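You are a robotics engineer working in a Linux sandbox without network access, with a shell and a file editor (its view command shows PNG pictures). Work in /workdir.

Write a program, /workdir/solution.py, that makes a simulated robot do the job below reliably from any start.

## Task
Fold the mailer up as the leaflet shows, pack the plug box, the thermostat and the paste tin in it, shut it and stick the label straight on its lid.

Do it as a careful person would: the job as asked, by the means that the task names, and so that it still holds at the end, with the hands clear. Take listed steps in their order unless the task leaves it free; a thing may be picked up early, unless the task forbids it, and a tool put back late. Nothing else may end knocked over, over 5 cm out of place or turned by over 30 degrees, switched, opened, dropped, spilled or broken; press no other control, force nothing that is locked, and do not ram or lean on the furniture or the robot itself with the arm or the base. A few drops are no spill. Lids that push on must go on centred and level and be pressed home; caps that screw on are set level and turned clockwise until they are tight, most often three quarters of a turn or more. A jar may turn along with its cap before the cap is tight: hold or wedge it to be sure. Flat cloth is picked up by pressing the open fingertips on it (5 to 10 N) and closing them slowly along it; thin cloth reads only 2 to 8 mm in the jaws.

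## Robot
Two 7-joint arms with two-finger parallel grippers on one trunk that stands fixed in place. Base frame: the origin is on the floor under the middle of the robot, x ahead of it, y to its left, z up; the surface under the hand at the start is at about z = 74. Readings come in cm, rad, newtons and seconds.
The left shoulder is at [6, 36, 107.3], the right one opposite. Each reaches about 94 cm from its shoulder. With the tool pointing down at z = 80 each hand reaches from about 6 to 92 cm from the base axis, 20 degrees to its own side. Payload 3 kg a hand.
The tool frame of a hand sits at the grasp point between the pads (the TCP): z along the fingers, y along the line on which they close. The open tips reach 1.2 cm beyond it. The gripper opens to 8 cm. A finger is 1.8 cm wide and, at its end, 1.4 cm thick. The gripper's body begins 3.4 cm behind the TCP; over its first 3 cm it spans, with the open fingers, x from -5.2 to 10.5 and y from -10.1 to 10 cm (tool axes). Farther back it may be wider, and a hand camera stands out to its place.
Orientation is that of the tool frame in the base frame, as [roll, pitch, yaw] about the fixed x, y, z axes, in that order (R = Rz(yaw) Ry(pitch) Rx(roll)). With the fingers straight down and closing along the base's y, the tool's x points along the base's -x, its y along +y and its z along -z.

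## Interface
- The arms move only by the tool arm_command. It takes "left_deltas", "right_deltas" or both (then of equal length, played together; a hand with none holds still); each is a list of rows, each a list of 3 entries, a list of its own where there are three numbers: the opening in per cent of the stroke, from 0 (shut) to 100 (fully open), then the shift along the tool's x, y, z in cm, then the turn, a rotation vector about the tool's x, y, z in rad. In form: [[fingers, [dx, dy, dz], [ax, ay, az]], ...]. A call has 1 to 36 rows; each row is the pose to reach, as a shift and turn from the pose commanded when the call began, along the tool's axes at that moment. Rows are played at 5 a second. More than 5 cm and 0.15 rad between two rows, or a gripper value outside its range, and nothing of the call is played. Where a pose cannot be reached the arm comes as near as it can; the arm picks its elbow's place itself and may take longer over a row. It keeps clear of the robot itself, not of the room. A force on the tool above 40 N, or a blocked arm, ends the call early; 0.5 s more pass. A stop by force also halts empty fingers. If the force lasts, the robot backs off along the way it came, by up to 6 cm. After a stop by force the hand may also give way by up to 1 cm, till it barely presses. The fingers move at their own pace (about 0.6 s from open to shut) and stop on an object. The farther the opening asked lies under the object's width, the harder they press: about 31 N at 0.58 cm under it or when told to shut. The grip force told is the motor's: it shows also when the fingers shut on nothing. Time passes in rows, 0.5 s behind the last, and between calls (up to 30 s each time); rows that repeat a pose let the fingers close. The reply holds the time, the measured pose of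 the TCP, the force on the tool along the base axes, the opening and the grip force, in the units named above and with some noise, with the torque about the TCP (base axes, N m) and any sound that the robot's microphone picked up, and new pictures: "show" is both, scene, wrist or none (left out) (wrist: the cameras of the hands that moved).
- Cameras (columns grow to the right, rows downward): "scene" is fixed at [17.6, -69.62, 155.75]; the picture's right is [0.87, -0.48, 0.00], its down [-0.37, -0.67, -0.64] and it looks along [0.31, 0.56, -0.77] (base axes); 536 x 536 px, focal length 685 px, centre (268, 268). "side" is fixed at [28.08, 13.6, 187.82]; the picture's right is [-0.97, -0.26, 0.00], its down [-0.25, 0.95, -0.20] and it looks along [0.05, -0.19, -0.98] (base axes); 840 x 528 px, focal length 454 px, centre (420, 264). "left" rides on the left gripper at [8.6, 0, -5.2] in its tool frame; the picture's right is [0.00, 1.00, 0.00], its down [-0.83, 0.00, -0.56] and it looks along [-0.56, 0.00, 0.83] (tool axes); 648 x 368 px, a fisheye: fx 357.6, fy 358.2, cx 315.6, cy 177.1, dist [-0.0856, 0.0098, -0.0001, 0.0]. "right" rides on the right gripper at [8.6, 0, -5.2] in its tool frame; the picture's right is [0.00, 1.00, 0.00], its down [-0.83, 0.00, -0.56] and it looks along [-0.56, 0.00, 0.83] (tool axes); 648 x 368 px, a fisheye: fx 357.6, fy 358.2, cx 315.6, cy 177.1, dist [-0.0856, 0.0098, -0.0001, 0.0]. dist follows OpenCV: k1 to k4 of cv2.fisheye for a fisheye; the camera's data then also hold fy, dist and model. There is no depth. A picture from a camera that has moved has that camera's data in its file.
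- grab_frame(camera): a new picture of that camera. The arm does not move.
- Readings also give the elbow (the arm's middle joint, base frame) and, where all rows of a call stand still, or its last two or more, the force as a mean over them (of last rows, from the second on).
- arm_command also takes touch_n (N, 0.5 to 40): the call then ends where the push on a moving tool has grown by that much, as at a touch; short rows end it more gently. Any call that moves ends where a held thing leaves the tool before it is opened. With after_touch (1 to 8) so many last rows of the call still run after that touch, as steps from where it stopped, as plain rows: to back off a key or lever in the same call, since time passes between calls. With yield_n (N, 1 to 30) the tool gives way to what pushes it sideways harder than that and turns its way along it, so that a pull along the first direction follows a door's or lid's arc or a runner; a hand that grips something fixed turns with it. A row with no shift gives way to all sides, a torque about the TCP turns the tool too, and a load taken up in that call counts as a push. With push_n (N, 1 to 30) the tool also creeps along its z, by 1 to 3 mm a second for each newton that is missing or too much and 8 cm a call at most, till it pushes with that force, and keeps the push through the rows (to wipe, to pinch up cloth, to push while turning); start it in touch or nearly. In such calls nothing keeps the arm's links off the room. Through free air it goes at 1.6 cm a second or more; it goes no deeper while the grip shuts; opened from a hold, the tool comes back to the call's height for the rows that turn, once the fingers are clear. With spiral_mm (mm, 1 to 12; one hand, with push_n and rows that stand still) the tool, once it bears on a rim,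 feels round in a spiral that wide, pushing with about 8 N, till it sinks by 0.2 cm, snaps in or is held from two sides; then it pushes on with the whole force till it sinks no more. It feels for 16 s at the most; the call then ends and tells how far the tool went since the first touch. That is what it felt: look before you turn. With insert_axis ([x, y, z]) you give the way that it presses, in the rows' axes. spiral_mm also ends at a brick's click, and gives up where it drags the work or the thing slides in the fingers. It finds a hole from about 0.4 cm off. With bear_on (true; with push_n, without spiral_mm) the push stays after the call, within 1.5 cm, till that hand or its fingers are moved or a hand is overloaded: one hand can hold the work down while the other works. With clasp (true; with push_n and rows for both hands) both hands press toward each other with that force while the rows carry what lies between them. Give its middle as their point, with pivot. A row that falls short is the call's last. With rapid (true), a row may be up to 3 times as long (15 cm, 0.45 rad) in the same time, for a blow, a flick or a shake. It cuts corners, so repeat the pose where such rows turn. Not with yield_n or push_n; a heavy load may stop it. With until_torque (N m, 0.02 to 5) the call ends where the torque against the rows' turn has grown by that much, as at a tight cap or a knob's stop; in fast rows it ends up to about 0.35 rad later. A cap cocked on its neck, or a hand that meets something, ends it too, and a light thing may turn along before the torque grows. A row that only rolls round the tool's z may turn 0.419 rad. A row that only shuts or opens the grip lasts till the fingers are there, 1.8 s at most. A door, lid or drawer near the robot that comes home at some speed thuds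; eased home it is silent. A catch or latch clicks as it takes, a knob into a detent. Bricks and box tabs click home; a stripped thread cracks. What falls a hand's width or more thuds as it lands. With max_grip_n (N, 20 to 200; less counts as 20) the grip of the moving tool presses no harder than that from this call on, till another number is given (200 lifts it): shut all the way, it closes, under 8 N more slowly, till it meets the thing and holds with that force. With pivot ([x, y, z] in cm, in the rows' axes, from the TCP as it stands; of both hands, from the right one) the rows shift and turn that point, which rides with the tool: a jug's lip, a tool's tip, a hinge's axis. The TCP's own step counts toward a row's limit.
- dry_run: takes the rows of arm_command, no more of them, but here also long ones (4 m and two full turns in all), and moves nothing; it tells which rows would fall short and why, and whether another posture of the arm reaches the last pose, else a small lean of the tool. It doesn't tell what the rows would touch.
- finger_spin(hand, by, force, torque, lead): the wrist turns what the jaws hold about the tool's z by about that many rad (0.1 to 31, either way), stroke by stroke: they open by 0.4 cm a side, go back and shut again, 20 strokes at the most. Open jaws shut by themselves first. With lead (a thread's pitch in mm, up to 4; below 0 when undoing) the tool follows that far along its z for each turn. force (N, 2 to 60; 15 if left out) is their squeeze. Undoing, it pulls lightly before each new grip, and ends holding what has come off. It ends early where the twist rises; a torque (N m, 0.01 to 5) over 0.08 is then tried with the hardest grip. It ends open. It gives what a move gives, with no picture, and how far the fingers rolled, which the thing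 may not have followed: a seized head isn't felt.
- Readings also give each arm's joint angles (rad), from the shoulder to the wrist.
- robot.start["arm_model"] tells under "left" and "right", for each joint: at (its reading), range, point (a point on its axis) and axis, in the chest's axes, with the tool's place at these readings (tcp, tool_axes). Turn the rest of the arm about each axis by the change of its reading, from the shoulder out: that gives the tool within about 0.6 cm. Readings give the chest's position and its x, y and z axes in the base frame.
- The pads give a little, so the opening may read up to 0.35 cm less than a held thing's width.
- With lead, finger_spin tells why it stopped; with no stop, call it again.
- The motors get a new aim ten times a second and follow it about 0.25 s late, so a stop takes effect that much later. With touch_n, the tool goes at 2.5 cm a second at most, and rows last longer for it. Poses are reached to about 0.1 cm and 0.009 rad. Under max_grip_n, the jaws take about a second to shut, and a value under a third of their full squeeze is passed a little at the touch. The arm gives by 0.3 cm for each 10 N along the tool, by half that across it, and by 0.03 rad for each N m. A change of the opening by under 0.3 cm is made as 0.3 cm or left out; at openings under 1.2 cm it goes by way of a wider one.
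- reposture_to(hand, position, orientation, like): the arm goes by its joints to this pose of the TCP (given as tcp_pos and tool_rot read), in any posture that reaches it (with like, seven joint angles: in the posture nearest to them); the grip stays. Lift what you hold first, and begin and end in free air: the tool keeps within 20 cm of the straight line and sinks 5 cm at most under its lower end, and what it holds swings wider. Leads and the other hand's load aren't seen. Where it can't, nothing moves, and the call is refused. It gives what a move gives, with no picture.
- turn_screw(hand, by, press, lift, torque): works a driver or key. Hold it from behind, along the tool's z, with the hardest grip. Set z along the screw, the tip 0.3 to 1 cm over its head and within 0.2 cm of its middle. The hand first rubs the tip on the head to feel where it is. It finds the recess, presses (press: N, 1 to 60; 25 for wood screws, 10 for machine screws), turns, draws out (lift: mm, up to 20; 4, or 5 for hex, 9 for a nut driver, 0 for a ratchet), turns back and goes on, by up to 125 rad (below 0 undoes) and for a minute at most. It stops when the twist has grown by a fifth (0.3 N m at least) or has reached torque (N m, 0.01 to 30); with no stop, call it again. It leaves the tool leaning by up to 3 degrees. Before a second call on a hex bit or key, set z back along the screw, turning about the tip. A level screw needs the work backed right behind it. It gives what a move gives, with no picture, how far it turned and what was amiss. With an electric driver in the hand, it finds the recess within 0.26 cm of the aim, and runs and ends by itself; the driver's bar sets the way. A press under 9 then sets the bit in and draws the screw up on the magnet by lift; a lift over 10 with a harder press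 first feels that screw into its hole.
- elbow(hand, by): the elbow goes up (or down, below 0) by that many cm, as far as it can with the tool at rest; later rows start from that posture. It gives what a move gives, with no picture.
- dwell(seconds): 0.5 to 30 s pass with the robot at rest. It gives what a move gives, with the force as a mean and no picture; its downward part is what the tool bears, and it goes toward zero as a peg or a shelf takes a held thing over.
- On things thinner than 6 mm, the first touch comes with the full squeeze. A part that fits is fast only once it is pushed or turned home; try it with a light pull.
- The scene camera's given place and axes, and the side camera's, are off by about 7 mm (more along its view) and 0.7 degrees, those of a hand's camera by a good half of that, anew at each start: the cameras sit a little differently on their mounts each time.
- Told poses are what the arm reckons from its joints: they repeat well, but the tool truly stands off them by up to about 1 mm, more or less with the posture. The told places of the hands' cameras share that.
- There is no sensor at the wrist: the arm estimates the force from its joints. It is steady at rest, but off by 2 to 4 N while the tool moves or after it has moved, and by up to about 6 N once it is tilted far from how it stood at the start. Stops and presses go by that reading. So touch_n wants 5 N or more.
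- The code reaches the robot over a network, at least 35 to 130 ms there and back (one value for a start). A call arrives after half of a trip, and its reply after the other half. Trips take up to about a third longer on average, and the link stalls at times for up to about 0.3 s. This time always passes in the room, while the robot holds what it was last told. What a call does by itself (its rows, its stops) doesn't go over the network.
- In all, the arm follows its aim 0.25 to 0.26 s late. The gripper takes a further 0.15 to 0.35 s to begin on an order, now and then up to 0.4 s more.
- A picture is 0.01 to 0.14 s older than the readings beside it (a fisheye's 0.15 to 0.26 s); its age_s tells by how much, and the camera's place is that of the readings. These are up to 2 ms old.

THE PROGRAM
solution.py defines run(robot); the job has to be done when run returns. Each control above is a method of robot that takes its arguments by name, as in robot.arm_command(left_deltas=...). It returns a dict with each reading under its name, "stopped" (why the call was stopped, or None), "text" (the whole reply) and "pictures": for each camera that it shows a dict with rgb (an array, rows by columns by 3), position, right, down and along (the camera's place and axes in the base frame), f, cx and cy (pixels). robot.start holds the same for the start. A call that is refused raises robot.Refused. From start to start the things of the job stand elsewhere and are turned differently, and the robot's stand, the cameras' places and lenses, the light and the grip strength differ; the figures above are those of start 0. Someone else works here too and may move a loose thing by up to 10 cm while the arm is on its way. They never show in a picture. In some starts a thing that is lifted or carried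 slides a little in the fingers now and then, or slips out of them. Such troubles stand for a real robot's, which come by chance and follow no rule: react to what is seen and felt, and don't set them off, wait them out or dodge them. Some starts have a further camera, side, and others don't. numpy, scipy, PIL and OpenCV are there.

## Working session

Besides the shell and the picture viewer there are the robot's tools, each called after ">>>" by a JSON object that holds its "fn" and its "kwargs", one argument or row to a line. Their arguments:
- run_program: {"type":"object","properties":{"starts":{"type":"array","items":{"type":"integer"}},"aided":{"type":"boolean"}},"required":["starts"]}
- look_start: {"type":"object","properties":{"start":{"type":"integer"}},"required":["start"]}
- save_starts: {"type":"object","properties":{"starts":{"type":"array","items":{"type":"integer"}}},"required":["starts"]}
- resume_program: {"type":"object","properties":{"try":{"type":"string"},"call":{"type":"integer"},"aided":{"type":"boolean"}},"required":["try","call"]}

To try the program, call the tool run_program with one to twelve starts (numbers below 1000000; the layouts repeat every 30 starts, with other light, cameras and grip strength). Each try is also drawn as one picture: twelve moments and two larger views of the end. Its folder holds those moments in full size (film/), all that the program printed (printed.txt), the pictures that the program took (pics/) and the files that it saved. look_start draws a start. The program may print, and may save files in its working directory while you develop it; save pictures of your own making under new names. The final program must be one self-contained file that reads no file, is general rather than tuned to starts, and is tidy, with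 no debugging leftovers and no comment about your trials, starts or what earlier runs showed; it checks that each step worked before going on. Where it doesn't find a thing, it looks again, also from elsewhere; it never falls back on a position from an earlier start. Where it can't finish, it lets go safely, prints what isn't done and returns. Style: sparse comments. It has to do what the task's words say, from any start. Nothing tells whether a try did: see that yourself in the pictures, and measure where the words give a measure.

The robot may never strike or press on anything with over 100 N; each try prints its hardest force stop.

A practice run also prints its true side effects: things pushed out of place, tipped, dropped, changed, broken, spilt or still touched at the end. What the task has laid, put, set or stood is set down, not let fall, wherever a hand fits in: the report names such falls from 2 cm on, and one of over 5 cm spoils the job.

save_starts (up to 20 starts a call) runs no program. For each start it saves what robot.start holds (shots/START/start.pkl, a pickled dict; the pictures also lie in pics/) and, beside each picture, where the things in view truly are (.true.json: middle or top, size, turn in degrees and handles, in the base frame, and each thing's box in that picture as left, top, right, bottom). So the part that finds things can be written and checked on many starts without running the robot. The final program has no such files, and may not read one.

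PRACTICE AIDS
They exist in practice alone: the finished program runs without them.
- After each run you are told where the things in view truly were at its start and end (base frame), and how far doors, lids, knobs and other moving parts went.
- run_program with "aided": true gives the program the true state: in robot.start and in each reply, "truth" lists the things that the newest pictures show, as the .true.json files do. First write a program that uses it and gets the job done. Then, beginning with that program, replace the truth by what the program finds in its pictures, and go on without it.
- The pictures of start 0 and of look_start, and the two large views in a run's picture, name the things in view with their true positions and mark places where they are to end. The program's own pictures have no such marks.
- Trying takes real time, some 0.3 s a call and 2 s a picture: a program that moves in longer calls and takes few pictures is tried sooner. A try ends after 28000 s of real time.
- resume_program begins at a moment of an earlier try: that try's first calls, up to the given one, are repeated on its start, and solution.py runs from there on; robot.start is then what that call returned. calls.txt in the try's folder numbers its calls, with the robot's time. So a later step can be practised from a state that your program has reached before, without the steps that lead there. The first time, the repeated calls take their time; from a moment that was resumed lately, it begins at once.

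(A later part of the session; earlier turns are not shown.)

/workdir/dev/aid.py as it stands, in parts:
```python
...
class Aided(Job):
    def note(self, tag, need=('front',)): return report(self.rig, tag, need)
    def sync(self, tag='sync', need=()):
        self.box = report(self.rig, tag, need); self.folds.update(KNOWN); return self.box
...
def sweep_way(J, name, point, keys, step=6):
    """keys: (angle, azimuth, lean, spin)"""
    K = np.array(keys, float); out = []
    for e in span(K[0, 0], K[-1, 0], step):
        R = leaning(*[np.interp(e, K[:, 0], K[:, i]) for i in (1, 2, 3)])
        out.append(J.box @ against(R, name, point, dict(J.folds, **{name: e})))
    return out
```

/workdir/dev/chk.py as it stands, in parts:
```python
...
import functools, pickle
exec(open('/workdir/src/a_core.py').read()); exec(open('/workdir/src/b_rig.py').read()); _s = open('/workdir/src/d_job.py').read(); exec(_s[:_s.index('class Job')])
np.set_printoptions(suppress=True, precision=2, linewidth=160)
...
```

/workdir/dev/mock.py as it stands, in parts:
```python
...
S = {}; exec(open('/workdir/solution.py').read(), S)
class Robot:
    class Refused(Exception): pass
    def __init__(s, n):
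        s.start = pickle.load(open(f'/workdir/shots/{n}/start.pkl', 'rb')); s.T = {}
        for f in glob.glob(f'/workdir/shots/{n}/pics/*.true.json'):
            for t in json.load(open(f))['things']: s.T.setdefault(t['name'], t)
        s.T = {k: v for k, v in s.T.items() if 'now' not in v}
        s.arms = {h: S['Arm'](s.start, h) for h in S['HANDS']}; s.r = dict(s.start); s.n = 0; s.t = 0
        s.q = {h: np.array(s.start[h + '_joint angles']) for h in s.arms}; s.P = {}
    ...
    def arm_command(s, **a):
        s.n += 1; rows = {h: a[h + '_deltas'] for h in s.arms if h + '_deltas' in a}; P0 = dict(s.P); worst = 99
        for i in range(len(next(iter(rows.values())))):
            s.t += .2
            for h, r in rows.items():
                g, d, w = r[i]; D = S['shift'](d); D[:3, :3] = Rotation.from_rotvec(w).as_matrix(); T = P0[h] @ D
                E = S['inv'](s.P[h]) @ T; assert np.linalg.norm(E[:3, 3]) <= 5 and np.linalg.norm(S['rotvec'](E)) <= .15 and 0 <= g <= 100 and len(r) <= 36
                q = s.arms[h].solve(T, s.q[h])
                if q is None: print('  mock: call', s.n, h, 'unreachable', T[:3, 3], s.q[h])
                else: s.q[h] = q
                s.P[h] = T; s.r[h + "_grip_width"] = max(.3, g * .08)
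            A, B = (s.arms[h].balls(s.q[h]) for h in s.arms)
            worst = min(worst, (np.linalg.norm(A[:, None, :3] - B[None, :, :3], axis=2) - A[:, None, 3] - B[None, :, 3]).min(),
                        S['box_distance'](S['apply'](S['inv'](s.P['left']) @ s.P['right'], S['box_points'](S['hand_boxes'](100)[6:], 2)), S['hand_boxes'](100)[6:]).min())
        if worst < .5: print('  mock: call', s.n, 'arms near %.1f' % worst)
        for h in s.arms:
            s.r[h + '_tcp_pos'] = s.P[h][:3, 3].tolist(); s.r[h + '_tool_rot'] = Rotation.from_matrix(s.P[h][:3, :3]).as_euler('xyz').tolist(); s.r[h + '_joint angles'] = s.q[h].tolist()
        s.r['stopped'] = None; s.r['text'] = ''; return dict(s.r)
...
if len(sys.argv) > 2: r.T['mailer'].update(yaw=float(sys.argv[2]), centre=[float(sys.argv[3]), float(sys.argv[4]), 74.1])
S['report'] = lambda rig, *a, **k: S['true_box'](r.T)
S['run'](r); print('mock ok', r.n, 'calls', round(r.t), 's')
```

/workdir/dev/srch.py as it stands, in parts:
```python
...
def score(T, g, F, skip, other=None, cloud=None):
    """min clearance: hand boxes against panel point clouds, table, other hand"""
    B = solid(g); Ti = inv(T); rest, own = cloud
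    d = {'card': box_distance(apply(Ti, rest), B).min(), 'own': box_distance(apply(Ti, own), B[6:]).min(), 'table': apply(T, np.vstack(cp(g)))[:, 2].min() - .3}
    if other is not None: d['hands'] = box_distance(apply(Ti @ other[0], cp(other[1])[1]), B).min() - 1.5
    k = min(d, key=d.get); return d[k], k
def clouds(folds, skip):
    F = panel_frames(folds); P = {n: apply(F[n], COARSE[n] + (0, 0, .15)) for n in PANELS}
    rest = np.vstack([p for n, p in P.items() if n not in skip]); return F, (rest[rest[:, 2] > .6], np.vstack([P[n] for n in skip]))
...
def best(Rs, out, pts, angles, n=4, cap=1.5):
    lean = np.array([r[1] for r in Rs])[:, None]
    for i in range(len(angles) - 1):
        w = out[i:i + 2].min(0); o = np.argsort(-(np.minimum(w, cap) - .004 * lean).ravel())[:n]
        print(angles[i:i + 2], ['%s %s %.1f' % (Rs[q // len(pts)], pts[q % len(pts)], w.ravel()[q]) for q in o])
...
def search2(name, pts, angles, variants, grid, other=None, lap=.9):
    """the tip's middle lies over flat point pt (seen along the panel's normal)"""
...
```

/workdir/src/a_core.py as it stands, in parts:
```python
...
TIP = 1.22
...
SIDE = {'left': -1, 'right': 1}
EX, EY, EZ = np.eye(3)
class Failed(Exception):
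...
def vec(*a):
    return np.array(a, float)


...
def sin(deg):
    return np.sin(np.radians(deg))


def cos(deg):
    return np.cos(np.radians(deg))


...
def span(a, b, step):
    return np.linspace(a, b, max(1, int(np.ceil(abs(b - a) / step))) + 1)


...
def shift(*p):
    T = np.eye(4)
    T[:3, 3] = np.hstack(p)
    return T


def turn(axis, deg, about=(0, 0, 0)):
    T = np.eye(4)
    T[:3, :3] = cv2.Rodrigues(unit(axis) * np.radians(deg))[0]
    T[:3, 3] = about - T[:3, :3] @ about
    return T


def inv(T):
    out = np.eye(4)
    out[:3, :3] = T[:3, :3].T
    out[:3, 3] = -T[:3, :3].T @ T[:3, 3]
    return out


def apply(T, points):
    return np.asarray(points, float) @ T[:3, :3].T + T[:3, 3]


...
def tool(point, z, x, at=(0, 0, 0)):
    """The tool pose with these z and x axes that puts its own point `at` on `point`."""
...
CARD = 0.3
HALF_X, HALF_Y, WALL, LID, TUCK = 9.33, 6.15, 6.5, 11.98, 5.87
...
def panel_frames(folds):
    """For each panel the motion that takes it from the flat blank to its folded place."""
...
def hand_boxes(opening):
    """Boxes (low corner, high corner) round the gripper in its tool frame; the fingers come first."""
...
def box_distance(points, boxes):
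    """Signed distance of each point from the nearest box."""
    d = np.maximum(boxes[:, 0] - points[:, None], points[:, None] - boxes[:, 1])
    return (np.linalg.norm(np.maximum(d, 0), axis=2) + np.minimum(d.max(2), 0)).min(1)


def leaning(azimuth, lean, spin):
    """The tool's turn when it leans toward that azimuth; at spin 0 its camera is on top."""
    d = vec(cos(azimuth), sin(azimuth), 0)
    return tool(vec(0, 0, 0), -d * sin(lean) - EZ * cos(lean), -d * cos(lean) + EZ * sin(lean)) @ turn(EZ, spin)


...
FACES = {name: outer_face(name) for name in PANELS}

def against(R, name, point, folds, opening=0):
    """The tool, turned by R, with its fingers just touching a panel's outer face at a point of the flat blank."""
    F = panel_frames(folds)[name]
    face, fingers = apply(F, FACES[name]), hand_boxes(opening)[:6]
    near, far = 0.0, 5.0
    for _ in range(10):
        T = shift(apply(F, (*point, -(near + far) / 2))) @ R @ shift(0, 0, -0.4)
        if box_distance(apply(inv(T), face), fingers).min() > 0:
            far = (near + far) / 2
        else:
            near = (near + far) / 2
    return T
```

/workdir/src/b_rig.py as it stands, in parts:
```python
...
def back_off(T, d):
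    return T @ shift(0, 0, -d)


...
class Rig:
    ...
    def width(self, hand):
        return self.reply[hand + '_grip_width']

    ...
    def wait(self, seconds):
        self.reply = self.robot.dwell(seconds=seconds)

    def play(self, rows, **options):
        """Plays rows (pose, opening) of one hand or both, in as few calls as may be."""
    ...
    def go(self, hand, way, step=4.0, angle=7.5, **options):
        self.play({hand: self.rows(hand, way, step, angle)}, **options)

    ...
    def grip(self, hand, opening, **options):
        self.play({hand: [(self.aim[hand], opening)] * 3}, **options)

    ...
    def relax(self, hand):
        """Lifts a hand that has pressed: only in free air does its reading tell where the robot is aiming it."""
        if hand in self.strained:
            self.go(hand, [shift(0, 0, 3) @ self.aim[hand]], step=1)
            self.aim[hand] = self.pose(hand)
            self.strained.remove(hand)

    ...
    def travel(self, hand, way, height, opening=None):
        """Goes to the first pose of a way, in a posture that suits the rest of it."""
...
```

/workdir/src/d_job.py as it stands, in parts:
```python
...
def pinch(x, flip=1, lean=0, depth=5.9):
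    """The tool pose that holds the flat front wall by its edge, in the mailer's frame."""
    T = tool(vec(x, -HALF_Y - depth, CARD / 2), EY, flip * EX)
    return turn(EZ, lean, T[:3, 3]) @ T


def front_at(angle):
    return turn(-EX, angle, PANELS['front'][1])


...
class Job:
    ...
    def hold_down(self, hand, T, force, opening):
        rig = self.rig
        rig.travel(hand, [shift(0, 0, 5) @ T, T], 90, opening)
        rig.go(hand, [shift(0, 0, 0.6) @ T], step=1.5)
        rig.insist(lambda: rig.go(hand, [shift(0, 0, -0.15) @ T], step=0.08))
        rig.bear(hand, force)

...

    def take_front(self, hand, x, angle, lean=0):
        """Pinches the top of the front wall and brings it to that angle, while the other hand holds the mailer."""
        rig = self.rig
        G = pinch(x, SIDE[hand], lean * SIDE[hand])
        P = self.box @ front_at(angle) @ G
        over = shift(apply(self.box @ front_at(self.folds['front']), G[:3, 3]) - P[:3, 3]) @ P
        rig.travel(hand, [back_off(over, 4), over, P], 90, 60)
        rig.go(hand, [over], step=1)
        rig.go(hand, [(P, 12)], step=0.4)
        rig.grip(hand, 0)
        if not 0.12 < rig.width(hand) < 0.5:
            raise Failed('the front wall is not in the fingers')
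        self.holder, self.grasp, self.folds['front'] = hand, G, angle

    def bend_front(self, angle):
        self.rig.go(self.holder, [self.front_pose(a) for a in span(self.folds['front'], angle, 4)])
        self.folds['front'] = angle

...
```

```bash
cd /workdir && python - <<'E'
p='src/a_core.py'; s=open(p).read()
i=s.index("def against(")
s=s[:i]+'''def against(R, name, point, folds):
    """The tool, turned by R, with its shut fingers just touching a panel's outer face, their tip over that point."""
    F = panel_frames(folds)[name]
    face, fingers = apply(F, FACES[name]), hand_boxes(0)[:6]
    T = shift(apply(F, (*point, -7))) @ R @ shift(0, 0, -TIP)
    for _ in range(16):
        T = shift(F[:3, 2] * box_distance(apply(inv(T), face), fingers).min()) @ T
    return T
'''
open(p,'w').write(s)
p='src/d_job.py'; s=open(p).read()
i=s.index("    def take_front("); j=s.index("    def bend_front(")
s=s[:i]+'''    def take_front(self, hand, x, angle=74):
        """Raises the front wall between the open fingers and pinches it, while the other hand holds the mailer."""
        rig = self.rig
        G = pinch(x, SIDE[hand])
        P = self.box @ front_at(angle) @ G
        first = min(self.folds['front'] - 8, angle)
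        way = []
        for a in span(first, angle, 4):
            edge = apply(self.box @ front_at(a), (x, -HALF_Y - WALL, 0))
            way.append(tool(edge, P[:3, 2], P[:3, 0], at=(0, -2.4 * SIDE[hand], -0.6)))
        before = shift(-1.2 * self.box[:3, 1]) @ way[0]
        rig.travel(hand, [back_off(before, 5)] + way, 92, 60)
        rig.go(hand, [before], step=1)
        rig.go(hand, way + [(P, 8)], step=0.4)
        rig.grip(hand, 0)
        if not 0.12 < rig.width(hand) < 0.5:
            raise Failed('the front wall is not in the fingers')
        self.holder, self.grasp, self.folds['front'] = hand, G, angle

'''+s[j:]
open(p,'w').write(s)
E
cat >> dev/srch.py <<'E'
def check_sweep(name, point, keys, variants, other=None, step=15):
    K = np.array(keys, float)
    for e in span(K[0, 0], K[-1, 0], step):
        r = [np.interp(e, K[:, 0], K[:, i]) for i in (1, 2, 3)]; s = ''
        for f in variants:
            f = dict(f, **{name: e}); F, cl = clouds(f, [name]); T = against(leaning(*r), name, point, f); s += ' %s %.1f %s' % (T[:3, 3], *score(T, 0, F, name, other, cl))
        print('%4.0f' % e, s)
E
cat > dev/s4.py <<'E'
exec(open('/workdir/dev/srch.py').read())
H = (front_at(90) @ pinch(-7, -1), 3)
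V = [{'front': 90, 'right front ear': 78, 'back': b} for b in (62, 72)]
check_sweep('right back ear', (13.7, 10.2), [(-10, 0, 45, -15), (25, 0, 45, -15), (50, -25, 37, -20), (85, -20, 33, -80), (138, -20, 33, -88)], V, H)
check_sweep('right front ear', (13.4, -10), [(-12, -23, 24, 29), (138, -23, 28, 29)], [{'front': 90, 'back': 64}], H, 30)
print(pinch(0, 1)[:3, :3], pinch(0, -1)[:3, :3])
E
python dev/s4.py
```

```text
 -10  [13.94 11.54  2.74] 0.6 card [14.   10.84  3.75] -0.1 card
   5  [14.73  9.6   3.77] 1.7 table [14.72  8.96  4.36] 1.5 card
  20  [14.9   8.18  4.52] 1.5 card [14.88  7.49  4.84] 1.9 card
  34  [14.66  6.83  5.21] 1.3 card [14.64  6.08  5.3 ] 1.4 card
  49  [14.03  5.59  5.85] 1.4 card [14.04  4.78  5.73] 1.3 card
  64  [12.66  4.46  6.49] -0.2 card [12.71  3.57  6.15] -0.7 card
  79  [12.04  4.    6.77] 2.4 card [11.97  3.04  6.35] 0.4 card
  94  [10.83  3.6   7.  ] 3.2 card [10.85  2.62  6.5 ] 2.2 card
 108  [9.36 3.53 7.03] 3.1 card [9.39 2.54 6.53] 2.0 card
 123  [8.03 3.79 6.9 ] 3.2 card [8.08 2.79 6.45] 2.2 card
 138  [6.93 4.26 6.64] 2.5 hands [6.98 3.28 6.29] 2.1 card
 -12  [13.38 -9.04  5.11] 3.1 table
  18  [14.09 -6.34  5.11] 3.1 card
  48  [13.27 -3.84  5.1 ] 2.7 card
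  78  [11.87 -2.37  5.09] 2.3 card
 108  [ 9.69 -1.68  5.09] 1.5 card
 138  [ 7.63 -1.9   5.08] 0.9 hands
[[ 1.  0.  0.]
 [ 0.  0.  1.]
 [ 0. -1.  0.]] [[-1.  0.  0.]
 [ 0.  0.  1.]
 [ 0.  1.  0.]]
```

```bash
cd /workdir && sed -i 's/at=(0, -2.4 \* SIDE\[hand\], -0.6)/at=(0, 2.4 * SIDE[hand], -0.6)/' src/d_job.py && cat > dev/s4.py <<'E'
exec(open('/workdir/dev/srch.py').read())
H = (front_at(90) @ pinch(-7, -1), 3)
V = [{'front': 90, 'right front ear': 78, 'back': b} for b in (62, 72)]
check_sweep('right back ear', (13.7, 10.2), [(45, -22, 39, -19), (70, -28, 35, -20), (82, -28, 35, -25), (102, -20, 33, -85), (138, -20, 33, -88)], V, H, 7)
E
python dev/s4.py
cat > dev/g5.py <<'E'

def run(robot):
    J = Aided(robot); rig = J.rig; B = J.sync('free', ['front', 'back'])
    P = B @ tool(vec(19.5, 0, CARD), -EZ, EX, at=(0, 0, TIP)); J.hold_down('right', P, 20, 0)
    J.take_front('left', -7.6); J.note('pinched'); J.bend_front(92); J.note('pinched'); rig.relax('right')
    B = J.sync('sync', ['front', 'back'])
    n = 'right front ear'
    way = sweep_way(J, n, (13.4, -10), [(-12, -23, 24, 29), (138, -23, 28, 29)])
    rig.travel('right', [shift(5 * B[:3, 0] + 2 * EZ) @ way[0]] + way, 88, 0); rig.go('right', way[:1], step=1.5); rig.go('right', way, step=.8); J.note('ear', [n]); rig.wait(5)
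    rig.go('right', way[::-1][:15], step=1.5); rig.go('right', [shift(9 * B[:3, 0] + 4 * EZ) @ rig.aim['right']]); J.sync('free', [n, 'back'])
    n = 'right back ear'
    way = sweep_way(J, n, (13.7, 10.2), [(-8, 0, 45, -15), (25, 0, 45, -15), (45, -22, 39, -19), (70, -28, 35, -20), (82, -28, 35, -25), (102, -20, 33, -85), (138, -20, 33, -88)])
    out = shift(5 * B[:3, 0] + 2 * EZ) @ way[0]
    rig.go('right', [shift(3 * B[:3, 0] + 4 * EZ) @ out, out]); rig.go('right', way[:1], step=1)
    for a, b in ((0, 9), (8, 15), (14, 21), (20, 99)):
        rig.go('right', way[a:b], step=.8); J.note('ear', [n, 'back'])
    rig.wait(5)
    rig.go('right', way[::-1][:7], step=1.5); rig.go('right', [shift(5 * B[:3, 0]) @ rig.aim['right'], shift(10 * B[:3, 0] + 3 * EZ) @ rig.aim['right']]); J.sync('free', [n, 'back'])
E
./mk g5 15 -108 54.8 8.5
```

```text
  45  [14.26  5.91  5.66] 1.6 card [14.25  5.11  5.6 ] 1.5 card
  52  [13.93  5.42  5.93] 1.4 card [13.94  4.61  5.77] 1.3 card
  58  [13.48  4.95  6.19] 1.1 card [13.49  4.08  5.95] 1.0 card
  65  [13.03  4.55  6.41] 0.9 card [13.04  3.66  6.1 ] 0.7 card
  72  [12.45  4.18  6.61] 0.4 card [12.47  3.27  6.24] 0.1 card
  78  [11.82  3.89  6.76] 0.1 card [11.78  2.94  6.35] -0.6 card
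  85  [10.97  3.68  6.89] -0.2 card [11.    2.72  6.42] -0.8 card
  92  [10.77  3.59  6.96] 1.1 card [10.78  2.62  6.47] -0.3 card
  98  [10.32  3.52  7.02] 3.0 card [10.36  2.54  6.52] 1.4 card
 105  [9.71 3.51 7.04] 3.1 card [9.78 2.51 6.54] 2.0 card
 111  [9.04 3.57 7.01] 3.1 card [9.07 2.58 6.52] 2.0 card
 118  [8.45 3.67 6.96] 3.1 card [8.51 2.67 6.49] 2.1 card
 125  [7.91 3.82 6.88] 3.1 card [7.95 2.84 6.43] 2.2 card
 131  [7.42 4.01 6.78] 3.0 card [7.51 2.99 6.39] 2.3 card
 138  [6.93 4.26 6.64] 2.5 hands [6.98 3.28 6.29] 2.1 card
  mock: call 19 right unreachable [ 57.69 -15.6   76.9 ] [-0.73  1.03  0.73  2.24 -1.24 -0.15 -3.6 ]
  mock: call 19 right unreachable [ 58.16 -14.18  74.9 ] [-0.73  1.03  0.73  2.24 -1.24 -0.15 -3.6 ]
  mock: call 19 right unreachable [ 58.62 -12.75  72.9 ] [-0.73  1.03  0.73  2.24 -1.24 -0.15 -3.6 ]
  mock: call 20 right unreachable [ 58.88 -11.96  72.56] [-0.73  1.03  0.73  2.24 -1.24 -0.15 -3.6 ]
  mock: call 20 right unreachable [ 59.14 -11.17  72.23] [-0.73  1.03  0.73  2.24 -1.24 -0.15 -3.6 ]
  mock: call 20 right unreachable [ 59.39 -10.37  71.9 ] [-0.73  1.03  0.73  2.24 -1.24 -0.15 -3.6 ]
  mock: call 20 right unreachable [59.65 -9.58 71.56] [-0.73  1.03  0.73  2.24 -1.24 -0.15 -3.6 ]
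  mock: call 20 right unreachable [59.91 -8.79 71.23] [-0.73  1.03  0.73  2.24 -1.24 -0.15 -3.6 ]
  mock: call 20 right unreachable [60.17 -8.   70.9 ] [-0.73  1.03  0.73  2.24 -1.24 -0.15 -3.6 ]
  mock: call 21 right unreachable [60.17 -8.   70.9 ] [-0.73  1.03  0.73  2.24 -1.24 -0.15 -3.6 ]
  mock: call 21 right unreachable [60.1  -8.19 71.36] [-0.73  1.03  0.73  2.24 -1.24 -0.15 -3.6 ]
  mock: call 21 right unreachable [60.04 -8.39 71.82] [-0.73  1.03  0.73  2.24 -1.24 -0.15 -3.6 ]
  mock: call 21 right unreachable [59.99 -8.52 72.25] [-0.73  1.03  0.73  2.24 -1.24 -0.15 -3.6 ]
  mock: call 21 right unreachable [59.95 -8.65 72.67] [-0.73  1.03  0.73  2.24 -1.24 -0.15 -3.6 ]
  mock: call 21 right unreachable [59.93 -8.73 73.07] [-0.73  1.03  0.73  2.24 -1.24 -0.15 -3.6 ]
  mock: call 21 right unreachable [59.9  -8.81 73.47] [-0.73  1.03  0.73  2.24 -1.24 -0.15 -3.6 ]
  mock: call 21 right unreachable [59.88 -8.88 74.22] [-0.73  1.03  0.73  2.24 -1.24 -0.15 -3.6 ]
  mock: call 21 right unreachable [59.89 -8.84 74.65] [-0.73  1.03  0.73  2.24 -1.24 -0.15 -3.6 ]
  mock: call 21 right unreachable [59.9  -8.8  75.08] [-0.73  1.03  0.73  2.24 -1.24 -0.15 -3.6 ]
  mock: call 23 right unreachable [61.13 -4.24 80.01] [ 0.12  0.75  0.19  1.96 -1.36 -0.21 -3.61]
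  mock: call 23 right unreachable [61.2  -4.06 80.02] [ 0.12  0.75  0.19  1.96 -1.36 -0.21 -3.61]
mock ok 26 calls 65 s
```

```bash
cd /workdir && cat > dev/s4.py <<'E'
exec(open('/workdir/dev/srch.py').read())
H = (front_at(90) @ pinch(-7.6, -1), 3)
V = [{'front': 90, 'right front ear': 78, 'back': b} for b in (62, 72)]
pts = [(13.8, 10.2), (13.8, 10.9)]; A = (0, 30, 60, 100, 138)
Rs, out = search2('right back ear', pts, A, V, (range(-75, 31, 15), (25, 32, 39, 46), range(-240, -89, 15)), H); best(Rs, out, pts, A, 7, 2)
E
time python dev/s4.py
```

```text
(0, 30) ['(-15, 39, -135) (13.8, 10.9) 0.6', '(0, 39, -135) (13.8, 10.9) 0.6', '(-30, 39, -135) (13.8, 10.9) 0.5', '(0, 39, -195) (13.8, 10.9) 0.5', '(-15, 39, -150) (13.8, 10.9) 0.4', '(-30, 39, -150) (13.8, 10.9) 0.4', '(-45, 39, -135) (13.8, 10.9) 0.3']
(30, 60) ['(-30, 32, -120) (13.8, 10.9) 2.1', '(-30, 32, -120) (13.8, 10.2) 2.1', '(-45, 32, -120) (13.8, 10.9) 2.0', '(-45, 32, -135) (13.8, 10.2) 2.0', '(-45, 32, -135) (13.8, 10.9) 2.0', '(-60, 32, -165) (13.8, 10.9) 2.0', '(-30, 39, -150) (13.8, 10.9) 2.3']
(60, 100) ['(-60, 25, -165) (13.8, 10.2) 2.3', '(-60, 25, -165) (13.8, 10.9) 2.5', '(-60, 25, -180) (13.8, 10.2) 2.3', '(-60, 25, -180) (13.8, 10.9) 2.6', '(-30, 25, -105) (13.8, 10.2) 2.2', '(-30, 25, -120) (13.8, 10.9) 2.1', '(-30, 25, -120) (13.8, 10.2) 2.1']
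(100, 138) ['(-30, 32, -90) (13.8, 10.9) 2.0', '(-15, 32, -90) (13.8, 10.2) 2.0', '(-15, 25, -90) (13.8, 10.2) 1.8', '(-15, 25, -105) (13.8, 10.2) 1.8', '(-15, 39, -90) (13.8, 10.2) 1.8', '(-30, 32, -90) (13.8, 10.2) 1.7', '(-30, 25, -90) (13.8, 10.2) 1.7']
real	0m18.977s
user	0m17.823s
sys	0m1.315s
```

```bash
cd /workdir && cat > dev/s4.py <<'E'
exec(open('/workdir/dev/srch.py').read())
H = (front_at(90) @ pinch(-7.6, -1), 3)
V = [{'front': 90, 'right front ear': 78, 'back': b} for b in (62, 72)]
check_sweep('right back ear', (13.9, 10.9), [(-8, -12, 39, -138), (15, -15, 39, -135), (45, -30, 32, -122), (90, -25, 28, -105), (138, -20, 30, -95)], V, H, 15)
E
python dev/s4.py; python - <<'E'
p='/workdir/dev/g5.py'; s=open(p).read()
import re
s=s.replace("(13.7, 10.2), [(-8, 0, 45, -15), (25, 0, 45, -15), (45, -22, 39, -19), (70, -28, 35, -20), (82, -28, 35, -25), (102, -20, 33, -85), (138, -20, 33, -88)]","(13.9, 10.9), [(-8, -12, 39, -138), (15, -15, 39, -135), (45, -30, 32, -122), (90, -25, 28, -105), (138, -20, 30, -95)]")
s=s.replace("(13.4, -10), [(-12, -23, 24, 29), (138, -23, 28, 29)]","(13.4, -10.3), [(-12, -10, 20, -100), (138, -10, 28, -90)]")
open(p,'w').write(s)
p='/workdir/dev/mock.py'; s=open(p).read()
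s=s.replace("S['report'] =","S['KNOWN'].update(json.loads(__import__('os').environ.get('FOLDS', '{}')))\nS['report'] =")
s=s.replace("if q is None: print('  mock: call', s.n, h, 'unreachable', T[:3, 3], s.q[h])","if q is None:\n                    if s.n not in SEEN: print('  mock: call', s.n, h, 'unreachable', T[:3, 3], s.q[h]); SEEN.add(s.n)")
s=s.replace("class Robot:","SEEN = set()\nclass Robot:")
open(p,'w').write(s)
E
cat >> dev/s4.py <<'E'
check_sweep('right front ear', (13.4, -10.3), [(-12, -10, 20, -100), (138, -10, 28, -90)], [{'front': 90, 'back': 64}], H, 30)
E
python dev/s4.py | tail -6; FOLDS='{"back":64,"front":27}' ./mk g5 15 -108 54.8 8.5
```

```text
  -8  [14.18 11.48  3.56] 0.5 card [14.31 10.07  4.77] 0.2 card
   7  [14.87  9.63  4.53] 1.2 card [14.84  8.76  5.18] 1.4 card
  21  [14.99  8.21  5.28] 2.1 card [14.95  7.36  5.64] 1.5 card
  36  [14.72  6.94  5.97] 2.9 card [14.69  6.04  6.09] 2.0 card
  50  [14.1   5.77  6.6 ] 3.2 card [14.08  4.81  6.52] 2.4 card
  65  [13.26  4.85  7.12] 3.7 card [13.22  3.82  6.86] 2.8 card
  80  [11.75  4.08  7.56] 3.8 card [11.64  2.99  7.16] 3.2 card
  94  [10.06  3.77  7.74] 3.5 card [10.05  2.67  7.27] 2.6 card
 109  [8.59 3.87 7.69] 3.0 card [8.68 2.74 7.25] 2.8 card
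 123  [7.36 4.26 7.48] 2.7 hands [7.49 3.11 7.12] 2.7 card
 138  [6.35 4.86 7.16] 1.9 hands [6.48 3.71 6.93] 2.0 card
 -12  [13.44 -8.43  5.45] 3.0 card
  18  [14.07 -6.23  5.43] 3.3 card
  48  [13.66 -4.08  5.42] 3.1 card
  78  [11.91 -2.25  5.41] 3.2 card
 108  [ 9.77 -1.54  5.39] 3.3 hands
 138  [ 7.29 -2.2   5.38] 1.2 hands
mock ok 25 calls 59 s
```

>>> {"fn": "resume_program", "kwargs": {
  "try": "045_start15",
  "call": 112,
  "aided": true
}}

```text
start 15: the program crashed; ended at 244 s after 10 calls; force stops 1, the hardest at 40 N; side effects: order box right inner is still touched; picture: runs/046_start15/film.png
truly, at the start (base frame, cm): mailer middle [54.0, -5.3, 74.1], turned -83.0 degrees; plug box middle [47.8, 32.7, 74.9], turned -22.0 degrees; mailer inside top [54.4, -5.3, 74.3], turned -83.0 degrees; thermostat middle [82.0, 23.6, 76.2], turned 160.0 degrees; paste tin middle [58.5, 25.8, 75.2], turned 167.0 degrees; label middle [64.7, -35.7, 81.5], turned -121.0 degrees; label feeder middle [66.9, -37.0, 77.7], turned -121.0 degrees; mailer left inner wall middle [51.6, 14.3, 74.1], turned to 0.0 degrees (shut 90.0, open 0.0); mailer right inner wall middle [56.4, -24.9, 74.1], turned to 0.0 degrees (shut 90.0, open 0.0); mailer right wall top middle [56.0, -21.4, 74.1], turned to 0.0 degrees (shut 90.0, open 0.0); mailer right outer wall middle [55.5, -17.8, 74.1], turned to 0.0 degrees (shut 90.0, open 0.0); mailer right back ear middle [64.6, -15.9, 74.1], turned to 0.0 degrees (shut 90.0, open 0.0); mailer left wall top middle [52.1, 10.8, 74.1], turned to 0.0 degrees (shut 90.0, open 0.0); mailer left outer wall middle [52.5, 7.2, 74.1], turned to 0.0 degrees (shut 90.0, open 0.0); mailer right front ear middle [46.2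, -18.1, 74.1], turned to -0.0 degrees (shut 90.0, open 0.0); mailer right lid wing middle [73.9, -13.6, 74.1], turned to 0.0 degrees (shut 90.0, open 0.0)
truly, at the end (base frame, cm): mailer middle [55.9, 8.3, 74.5], turned -110.0 degrees; plug box middle [46.0, 54.0, 74.9], turned 0.0 degrees; mailer inside top [56.3, 8.2, 74.6], turned -110.0 degrees; thermostat middle [66.0, 54.0, 76.2], turned 160.0 degrees; paste tin middle [57.0, 54.0, 75.2], turned 167.0 degrees; label middle [64.7, -35.7, 81.5], turned -121.0 degrees; mailer right inner wall middle [49.3, -10.2, 74.2], turned to 0.9 degrees (shut 90.0, open 0.0); mailer right wall top middle [50.5, -6.9, 74.2], turned to 0.5 degrees (shut 90.0, open 0.0); mailer left front ear middle [52.7, 21.9, 77.4], turned to -0.6 degrees (shut 90.0, open 0.0); mailer right outer wall middle [51.7, -3.5, 74.3], turned to -0.9 degrees (shut 90.0, open 0.0); mailer front wall middle [48.7, 10.9, 77.4], turned to 61.2 degrees (shut 90.0, open 0.0); mailer right front ear middle [44.8, -0.2, 77.2], turned to -0.0 degrees (shut 90.0, open 0.0); mailer right back ear middle [59.1, -5.3, 77.1], turned to -0.0 degrees (shut 90.0, open 0.0); mailer left outer wall middle [60.2, 20.2, 74.6], turned to -0.1 degrees (shut 90.0, open 0.0); mailer left wall top middle [61.4, 23.6, 74.6], turned to -0.0 degrees (shut 90.0, open 0.0); mailer left inner wall middle [62.6, 26.9, 74.6], turned to -0.0 degrees (shut 90.0, open 0.0)
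truly, parts that move: mailer left inner wall turns from 90 (shut) to 0 (open) degrees: 0 at the start, 0 to 0 on the way, -0 at the end; mailer right inner wall turns from 90 (shut) to 0 (open) degrees: 0 at the start, 0 to 0.9 on the way, 0.9 at the end; mailer right wall top turns from 90 (shut) to 0 (open) degrees: 0 at the start, -0.3 to 0.8 on the way, 0.5 at the end; mailer right outer wall turns from 90 (shut) to 0 (open) degrees: 0 at the start, -0.9 to 2 on the way, -0.9 at the end; mailer right back ear turns from 90 (shut) to 0 (open) degrees: 0 at the start, 0 to 0 on the way, -0 at the end; mailer left wall top turns from 90 (shut) to 0 (open) degrees: 0 at the start, 0 to 0 on the way, -0 at the end; mailer left outer wall turns from 90 (shut) to 0 (open) degrees: 0 at the start, -0.1 to 0 on the way, -0.1 at the end; mailer right front ear turns from 90 (shut) to 0 (open) degrees: -0 at the start, -0 to -0 on the way, -0 at the end
free: box [54.9  8.4] -108.1 z-0.05 t0 |front=27 back=64 lid=5 | r [  6.11 -10.26  12.03] F[-1 -1  2] w4.74
Traceback (most recent call last):
  File "solution.py", line 674, in run
    J.take_front('left', -7.6); J.note('pinched'); J.bend_front(92); J.note('pinched'); rig.relax('right')
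    ~~~~~~~~~~~~^^^^^^^^^^^^^^
  File "solution.py", line 565, in take_front
    rig.go(hand, way + [(P, 8)], step=0.4)
    ~~~~~~^^^^^^^^^^^^^^^^^^^^^^^^^^^^^^^^
  File "solution.py", line 367, in go
    self.play({hand: self.rows(hand, way, step, angle)}, **options)
    ~~~~~~~~~^^^^^^^^^^^^^^^^^^^^^^^^^^^^^^^^^^^^^^^^^^^^^^^^^^^^^^
  File "solution.py", line 659, in _logged
    q0 = {h: self.joints(h) for h in rows}; T0 = dict(self.aim); _play(self, rows, **o)
                                                                 ~~~~~^^^^^^^^^^^^^^^^^
  File "solution.py", line 354, in play
    raise Stopped(self.reply['stopped'] or short)
<run_path>.Stopped: stopped in row 1 (right hand): the force on the tool passed its limit at 40 N (the readings are from after the stop); the commanded pose is now the measured one
```

```bash
cd /workdir && sed -i 's/P = B @ tool(vec(19.5, 0, CARD), -EZ, EX, at=(0, 0, TIP))/P = B @ tool(vec(9, -2.2, CARD), -EZ, EY, at=(0, 0, TIP))/; s/J.bend_front(92); J.note(.pinched.); rig.relax(.right.)/rig.relax("right"); rig.go("right", [shift(0,0,6) @ rig.aim["right"], shift(6 * EZ + 10 * B[:3, 0]) @ rig.aim["right"]]); J.bend_front(92)/' dev/g5.py && FOLDS='{"back":64,"front":27}' ./mk g5 15 -108 54.8 8.5
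```

```text
mock ok 28 calls 65 s
```

>>> {"fn": "resume_program", "kwargs": {
  "try": "045_start15",
  "call": 112,
  "aided": true
}}

```text
start 15: the program ran to its end; ended at 303 s after 54 calls; force stops 0; side effects: order box front is still touched; picture: runs/047_start15/film.png
truly, at the start (base frame, cm): mailer middle [54.0, -5.3, 74.1], turned -83.0 degrees; plug box middle [47.8, 32.7, 74.9], turned -22.0 degrees; mailer inside top [54.4, -5.3, 74.3], turned -83.0 degrees; thermostat middle [82.0, 23.6, 76.2], turned 160.0 degrees; paste tin middle [58.5, 25.8, 75.2], turned 167.0 degrees; label middle [64.7, -35.7, 81.5], turned -121.0 degrees; label feeder middle [66.9, -37.0, 77.7], turned -121.0 degrees; mailer left inner wall middle [51.6, 14.3, 74.1], turned to 0.0 degrees (shut 90.0, open 0.0); mailer right inner wall middle [56.4, -24.9, 74.1], turned to 0.0 degrees (shut 90.0, open 0.0); mailer right wall top middle [56.0, -21.4, 74.1], turned to 0.0 degrees (shut 90.0, open 0.0); mailer right outer wall middle [55.5, -17.8, 74.1], turned to 0.0 degrees (shut 90.0, open 0.0); mailer right back ear middle [64.6, -15.9, 74.1], turned to 0.0 degrees (shut 90.0, open 0.0); mailer left wall top middle [52.1, 10.8, 74.1], turned to 0.0 degrees (shut 90.0, open 0.0); mailer left outer wall middle [52.5, 7.2, 74.1], turned to 0.0 degrees (shut 90.0, open 0.0); mailer right front ear middle [46.2, -18.1, 74.1], turned to -0.0 degrees (shut 90.0, open 0.0); mailer right lid wing middle [73.9, -13.6, 74.1], turned to 0.0 degrees (shut 90.0, open 0.0)
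truly, at the end (base frame, cm): mailer middle [55.1, 8.7, 74.2], turned -108.0 degrees; plug box middle [46.0, 54.0, 74.9], turned 0.0 degrees; mailer inside top [55.5, 8.5, 74.3], turned -108.0 degrees; thermostat middle [66.0, 54.0, 76.2], turned 160.0 degrees; paste tin middle [57.0, 54.0, 75.2], turned 167.0 degrees; label middle [64.7, -35.7, 81.5], turned -121.0 degrees; mailer left front ear middle [52.9, 21.7, 77.3], turned to -0.5 degrees (shut 90.0, open 0.0); mailer front wall middle [49.3, 10.5, 77.4], turned to 90.8 degrees (shut 90.0, open 0.0); mailer left outer wall middle [59.0, 20.6, 74.2], turned to 0.4 degrees (shut 90.0, open 0.0); mailer right inner wall middle [49.1, -10.1, 74.2], turned to -0.0 degrees (shut 90.0, open 0.0); mailer right back ear middle [58.1, -4.3, 77.4], turned to 26.3 degrees (shut 90.0, open 0.0); mailer right wall top middle [50.1, -6.8, 74.2], turned to -0.0 degrees (shut 90.0, open 0.0); mailer right lid wing middle [62.6, -4.1, 85.8], turned to 47.3 degrees (shut 90.0, open 0.0); mailer left wall top middle [60.1, 24.1, 74.2], turned to -0.0 degrees (shut 90.0, open 0.0); mailer right outer wall middle [51.2, -3.3, 74.2], turned to 0.0 degrees (shut 90.0, open 0.0); mailer right front ear middle [49.0, 0.7, 77.2], turned to 80.8 degrees (shut 90.0, open 0.0)
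truly, parts that move: mailer left inner wall turns from 90 (shut) to 0 (open) degrees: 0 at the start, 0 to 0 on the way, -0 at the end; mailer right inner wall turns from 90 (shut) to 0 (open) degrees: 0 at the start, 0 to 0 on the way, -0 at the end; mailer right wall top turns from 90 (shut) to 0 (open) degrees: 0 at the start, 0 to 0 on the way, -0 at the end; mailer right outer wall turns from 90 (shut) to 0 (open) degrees: 0 at the start, 0 to 0.6 on the way, 0 at the end; mailer right back ear turns from 90 (shut) to 0 (open) degrees: 0 at the start, 0 to 26.3 on the way, 26.3 at the end; mailer left wall top turns from 90 (shut) to 0 (open) degrees: 0 at the start, 0 to 0 on the way, -0 at the end; mailer left outer wall turns from 90 (shut) to 0 (open) degrees: 0 at the start, -0.1 to 0.8 on the way, 0.4 at the end; mailer right front ear turns from 90 (shut) to 0 (open) degrees: -0 at the start, -0 to 139 on the way, 80.8 at the end
free: box [54.9  8.4] -108.1 z-0.05 t0 |front=27 back=64 lid=5 | r [  6.11 -10.26  12.03] F[-1 -1  2] w4.74
pinched: box [55.2  8.5] -108.1 z0.05 t0 |front=72 back=64 | l [-7.37 -7.99  5.91] F[ 1  1 -1] w0.28 | r [ 8.91 -2.32  1.52] F[-1 -1 19] w0.00
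sync: box [55.2  8.6] -108.1 z0.05 t0 |front=90 | l [-7.33 -6.18  6.14] F[ 2 -1  3] w0.28 | r [19.24 -2.43  9.74] F[-2 -1  1] w0.00
ear: box [55.2  8.7] -107.5 z-0.05 t0 |front=90 back=66 RFE=139 | l [-7.33 -6.09  6.13] F[-1 -1  3] w0.26 | r [ 7.28 -2.31  5.42] F[ 0 -1 -1] w0.00
free: box [55.1  8.7] -108.1 z0.05 t0 |front=91 RFE=81 | l [-7.25 -6.07  6.13] F[ 0 -1  3] w0.26 | r [22.48 -3.61  9.38] F[-2 -1  0] w0.00
ear: box [55.1  8.7] -108.1 z0.05 t0 |front=91 RFE=81 RBE=17 | l [-7.27 -6.05  6.14] F[-1 -1  3] w0.26 | r [14.52  6.34  6.19] F[ 1 -1  0] w0.00
ear: box [55.2  8.7] -106.8 z0.05 t0 |front=91 RFE=81 RBE=26 | l [-7.39 -5.97  6.14] F[-1  0  4] w0.26 | r [12.48  3.53  7.34] F[ 1  0 -1] w0.00
ear: box [55.7  9. ] -105.0 z-0.05 t0 |front=90 back=65 RFE=81 RBE=26 RW=62 | l [-7.28 -6.14  6.14] F[-3  0  2] w0.32 | r [9.14 2.44 7.61] F[ 2 -3  3] w0.00
ear: box [55.4  8.8] -106.3 z0.05 t0 |front=90 back=54 lid=5 RFE=81 RBE=26 RW=84 | l [-7.34 -6.06  6.14] F[-2 -1  2] w0.28 | r [6.64 3.9  7.14] F[ 0 -1  1] w0.00
free: box [55.1  8.7] -108.1 z0.05 t0 |front=91 RFE=81 RBE=26 RW=47 | l [-7.24 -6.09  6.14] F[-1 -1  3] w0.26 | r [19.01  3.21 10.54] F[-2 -2  0] w0.00
```

```bash
cd /workdir
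cat > dev/s4.py <<'E'
exec(open('/workdir/dev/srch.py').read())
H = (front_at(90) @ pinch(-7.3, -1), 3)
V = [{'front': 90, 'right front ear': 80, 'back': 65, 'lid': 5, 'right wing': 47}]
pts = [(13.4, 9.4)]; A = (18, 50, 90, 138)
Rs, out = search2('right back ear', pts, A, V, (range(-75, 1, 15), (25, 32, 39, 46), range(-195, -59, 15)), H); best(Rs, out, pts, A, 7, 2)
E
python dev/s4.py; tail -1 runs/047_start15/calls.txt
```

```text
(18, 50) ['(0, 32, -195) (13.4, 9.4) 1.2', '(-15, 32, -195) (13.4, 9.4) 1.0', '(-15, 25, -195) (13.4, 9.4) 0.9', '(-15, 32, -165) (13.4, 9.4) 0.8', '(-15, 32, -180) (13.4, 9.4) 0.7', '(0, 25, -195) (13.4, 9.4) 0.6', '(-30, 32, -165) (13.4, 9.4) 0.6']
(50, 90) ['(-60, 32, -165) (13.4, 9.4) 1.6', '(-45, 39, -135) (13.4, 9.4) 1.6', '(-45, 39, -150) (13.4, 9.4) 1.4', '(-30, 39, -150) (13.4, 9.4) 1.4', '(-45, 32, -150) (13.4, 9.4) 1.3', '(-75, 32, -180) (13.4, 9.4) 1.3', '(-30, 39, -135) (13.4, 9.4) 1.3']
(90, 138) ['(-30, 46, -150) (13.4, 9.4) 0.7', '(-45, 32, -105) (13.4, 9.4) 0.5', '(-45, 25, -105) (13.4, 9.4) 0.5', '(-45, 25, -120) (13.4, 9.4) 0.4', '(-60, 25, -120) (13.4, 9.4) 0.4', '(-45, 39, -165) (13.4, 9.4) 0.4', '(-60, 25, -105) (13.4, 9.4) 0.3']
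166 302.6 s grab_frame
```

```bash
cd /workdir && cat > dev/g6.py <<'E'

def roller(x, z, lean, opening, y=-.5):
    return tool(vec(x, y, z), vec(-sin(lean), 0, -cos(lean)), -EY, at=(0, opening / 25 + 1.45, TIP)), opening
def run(robot):
    J = Aided(robot); rig = J.rig; J.regain('left', ['front', 'back']); B = J.box
    n = 'right back ear'
    way = sweep_way(J, n, (13.4, 9.4), [(10, -5, 32, -188), (45, -30, 34, -160), (80, -45, 37, -140), (138, -45, 32, -108)])
    out = shift(5 * B[:3, 0] + 2 * EZ) @ way[0]
    rig.go('right', [shift(3 * B[:3, 0] + 4 * EZ) @ out, out]); rig.go('right', way[:1], step=1)
    for a, b in ((0, 9), (8, 15), (14, 99)):
        rig.go('right', way[a:b], step=.8); J.note('ear', [n, 'back'])
    rig.wait(5)
    rig.go('right', way[::-1][:7], step=1.5); rig.go('right', [shift(5 * B[:3, 0]) @ rig.aim['right'], shift(12 * B[:3, 0] + 3 * EZ) @ rig.aim['right']]); B = J.sync('free', [n, 'back'])
    W = lambda *a: (B @ roller(*a)[0], a[3]); N = ['right outer', 'right top', 'right inner', n, 'back']
    P0 = rig.aim['left']; rolled = lambda a: B @ turn(-EY, a, (-HALF_X, 0, 0)) @ inv(B) @ P0
    rig.go('right', [W(26, 9, 40, 0), W(26, 4.5, 40, 0)])
    rig.go('left', [rolled(a) for a in span(0, 12, 2)]); J.note('rolled', N)
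    rig.go('right', [W(21, 4.5, 40, 0)], step=.6)
    rig.play({'left': [(rolled(a), 0) for a in span(12, 0, 1.5)], 'right': [W(x, 4.5, 40, 0) for x in np.linspace(21, 20.5, 9)]}); J.note('under', N)
    for part in ([(18.6, 7.5, 37, 0), (16.8, 9.1, 34, 0)], [(14.5, 10.2, 31, 0), (12.2, 10.8, 28, 0)], [(9.5, 10.7, 25, 20), (7.2, 10, 20, 40)], [(5.3, 8.6, 15, 55)], [(4.4, 7, 10, 60)], [(4.3, 5, 5, 60)], [(4.4, 2.8, 0, 60)]):
        rig.go('right', [W(*p) for p in part], step=.5); J.note(part[-1][:2], N)
E
FOLDS='{"back":65,"front":90}' ./mk g6 15 -108 54.8 8.5
```

```text
  mock: call 7 right unreachable [ 50.79 -13.12  83.03] [ 0.49  0.5   0.07  2.56  0.15 -0.53  0.84]
mock ok 18 calls 33 s
```

>>> {"fn": "resume_program", "kwargs": {
  "try": "047_start15",
  "call": 166,
  "aided": true
}}

```text
start 15: the program crashed; ended at 308 s after 6 calls; force stops 1, the hardest at 40 N; side effects: order box front is still touched; picture: runs/048_start15/film.png
truly, at the start (base frame, cm): mailer middle [54.0, -5.3, 74.1], turned -83.0 degrees; plug box middle [47.8, 32.7, 74.9], turned -22.0 degrees; mailer inside top [54.4, -5.3, 74.3], turned -83.0 degrees; thermostat middle [82.0, 23.6, 76.2], turned 160.0 degrees; paste tin middle [58.5, 25.8, 75.2], turned 167.0 degrees; label middle [64.7, -35.7, 81.5], turned -121.0 degrees; label feeder middle [66.9, -37.0, 77.7], turned -121.0 degrees; mailer left inner wall middle [51.6, 14.3, 74.1], turned to 0.0 degrees (shut 90.0, open 0.0); mailer right inner wall middle [56.4, -24.9, 74.1], turned to 0.0 degrees (shut 90.0, open 0.0); mailer right wall top middle [56.0, -21.4, 74.1], turned to 0.0 degrees (shut 90.0, open 0.0); mailer right outer wall middle [55.5, -17.8, 74.1], turned to 0.0 degrees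 (shut 90.0, open 0.0); mailer right back ear middle [64.6, -15.9, 74.1], turned to 0.0 degrees (shut 90.0, open 0.0); mailer left wall top middle [52.1, 10.8, 74.1], turned to 0.0 degrees (shut 90.0, open 0.0); mailer left outer wall middle [52.5, 7.2, 74.1], turned to 0.0 degrees (shut 90.0, open 0.0); mailer right front ear middle [46.2, -18.1, 74.1], turned to -0.0 degrees (shut 90.0, open 0.0); mailer right lid wing middle [73.9, -13.6, 74.1], turned to 0.0 degrees (shut 90.0, open 0.0)
truly, at the end (base frame, cm): mailer middle [55.1, 8.7, 74.2], turned -108.0 degrees; plug box middle [46.0, 54.0, 74.9], turned 0.0 degrees; mailer inside top [55.5, 8.5, 74.3], turned -108.0 degrees; thermostat middle [66.0, 54.0, 76.2], turned 160.0 degrees; paste tin middle [57.0, 54.0, 75.2], turned 167.0 degrees; label middle [64.7, -35.7, 81.5], turned -121.0 degrees; mailer left front ear middle [52.9, 21.7, 77.3], turned to -0.5 degrees (shut 90.0, open 0.0); mailer front wall middle [49.3, 10.5, 77.4], turned to 90.6 degrees (shut 90.0, open 0.0); mailer right back ear middle [58.0, -4.3, 77.4], turned to 26.3 degrees (shut 90.0, open 0.0); mailer right inner wall middle [49.0, -10.1, 74.2], turned to -0.0 degrees (shut 90.0, open 0.0); mailer left outer wall middle [59.0, 20.7, 74.2], turned to 0.4 degrees (shut 90.0, open 0.0); mailer right wall top middle [50.1, -6.7, 74.2], turned to -0.0 degrees (shut 90.0, open 0.0); mailer right outer wall middle [51.2, -3.3, 74.2], turned to 0.0 degrees (shut 90.0, open 0.0); mailer left wall top middle [60.1, 24.1, 74.2], turned to -0.0 degrees (shut 90.0, open 0.0); mailer right lid wing middle [62.5, -4.1, 85.8], turned to 47.3 degrees (shut 90.0, open 0.0); mailer left back ear middle [66.1, 17.4, 76.8], turned to 0.2 degrees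 (shut 90.0, open 0.0)
truly, parts that move: mailer left inner wall turns from 90 (shut) to 0 (open) degrees: 0 at the start, 0 to 0 on the way, -0 at the end; mailer right inner wall turns from 90 (shut) to 0 (open) degrees: 0 at the start, 0 to 0 on the way, -0 at the end; mailer right wall top turns from 90 (shut) to 0 (open) degrees: 0 at the start, 0 to 0 on the way, -0 at the end; mailer right outer wall turns from 90 (shut) to 0 (open) degrees: 0 at the start, 0 to 0.6 on the way, 0 at the end; mailer right back ear turns from 90 (shut) to 0 (open) degrees: 0 at the start, 0 to 26.3 on the way, 26.3 at the end; mailer left wall top turns from 90 (shut) to 0 (open) degrees: 0 at the start, 0 to 0 on the way, -0 at the end; mailer left outer wall turns from 90 (shut) to 0 (open) degrees: 0 at the start, -0.1 to 0.8 on the way, 0.4 at the end; mailer right front ear turns from 90 (shut) to 0 (open) degrees: -0 at the start, -0 to 139 on the way, 80.8 at the end
resume: box [55.1  8.7] -108.1 z0.05 t0 |front=91 RFE=81 RBE=26 RW=47 | l [-7.24 -6.08  6.13] F[-1 -1  4] w0.26 | r [19.01  3.24 10.56] F[-2 -2  0] w0.00
Traceback (most recent call last):
  File "solution.py", line 678, in run
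    rig.go('right', [shift(3 * B[:3, 0] + 4 * EZ) @ out, out]); rig.go('right', way[:1], step=1)
    ~~~~~~^^^^^^^^^^^^^^^^^^^^^^^^^^^^^^^^^^^^^^^^^^^^^^^^^^^^
  File "solution.py", line 367, in go
    self.play({hand: self.rows(hand, way, step, angle)}, **options)
    ~~~~~~~~~^^^^^^^^^^^^^^^^^^^^^^^^^^^^^^^^^^^^^^^^^^^^^^^^^^^^^^
  File "solution.py", line 659, in _logged
    q0 = {h: self.joints(h) for h in rows}; T0 = dict(self.aim); _play(self, rows, **o)
                                                                 ~~~~~^^^^^^^^^^^^^^^^^
  File "solution.py", line 354, in play
    raise Stopped(self.reply['stopped'] or short)
<run_path>.Stopped: stopped in row 3 (right hand): the force on the tool passed its limit at 40 N (the readings are from after the stop); the commanded pose is now the measured one
```

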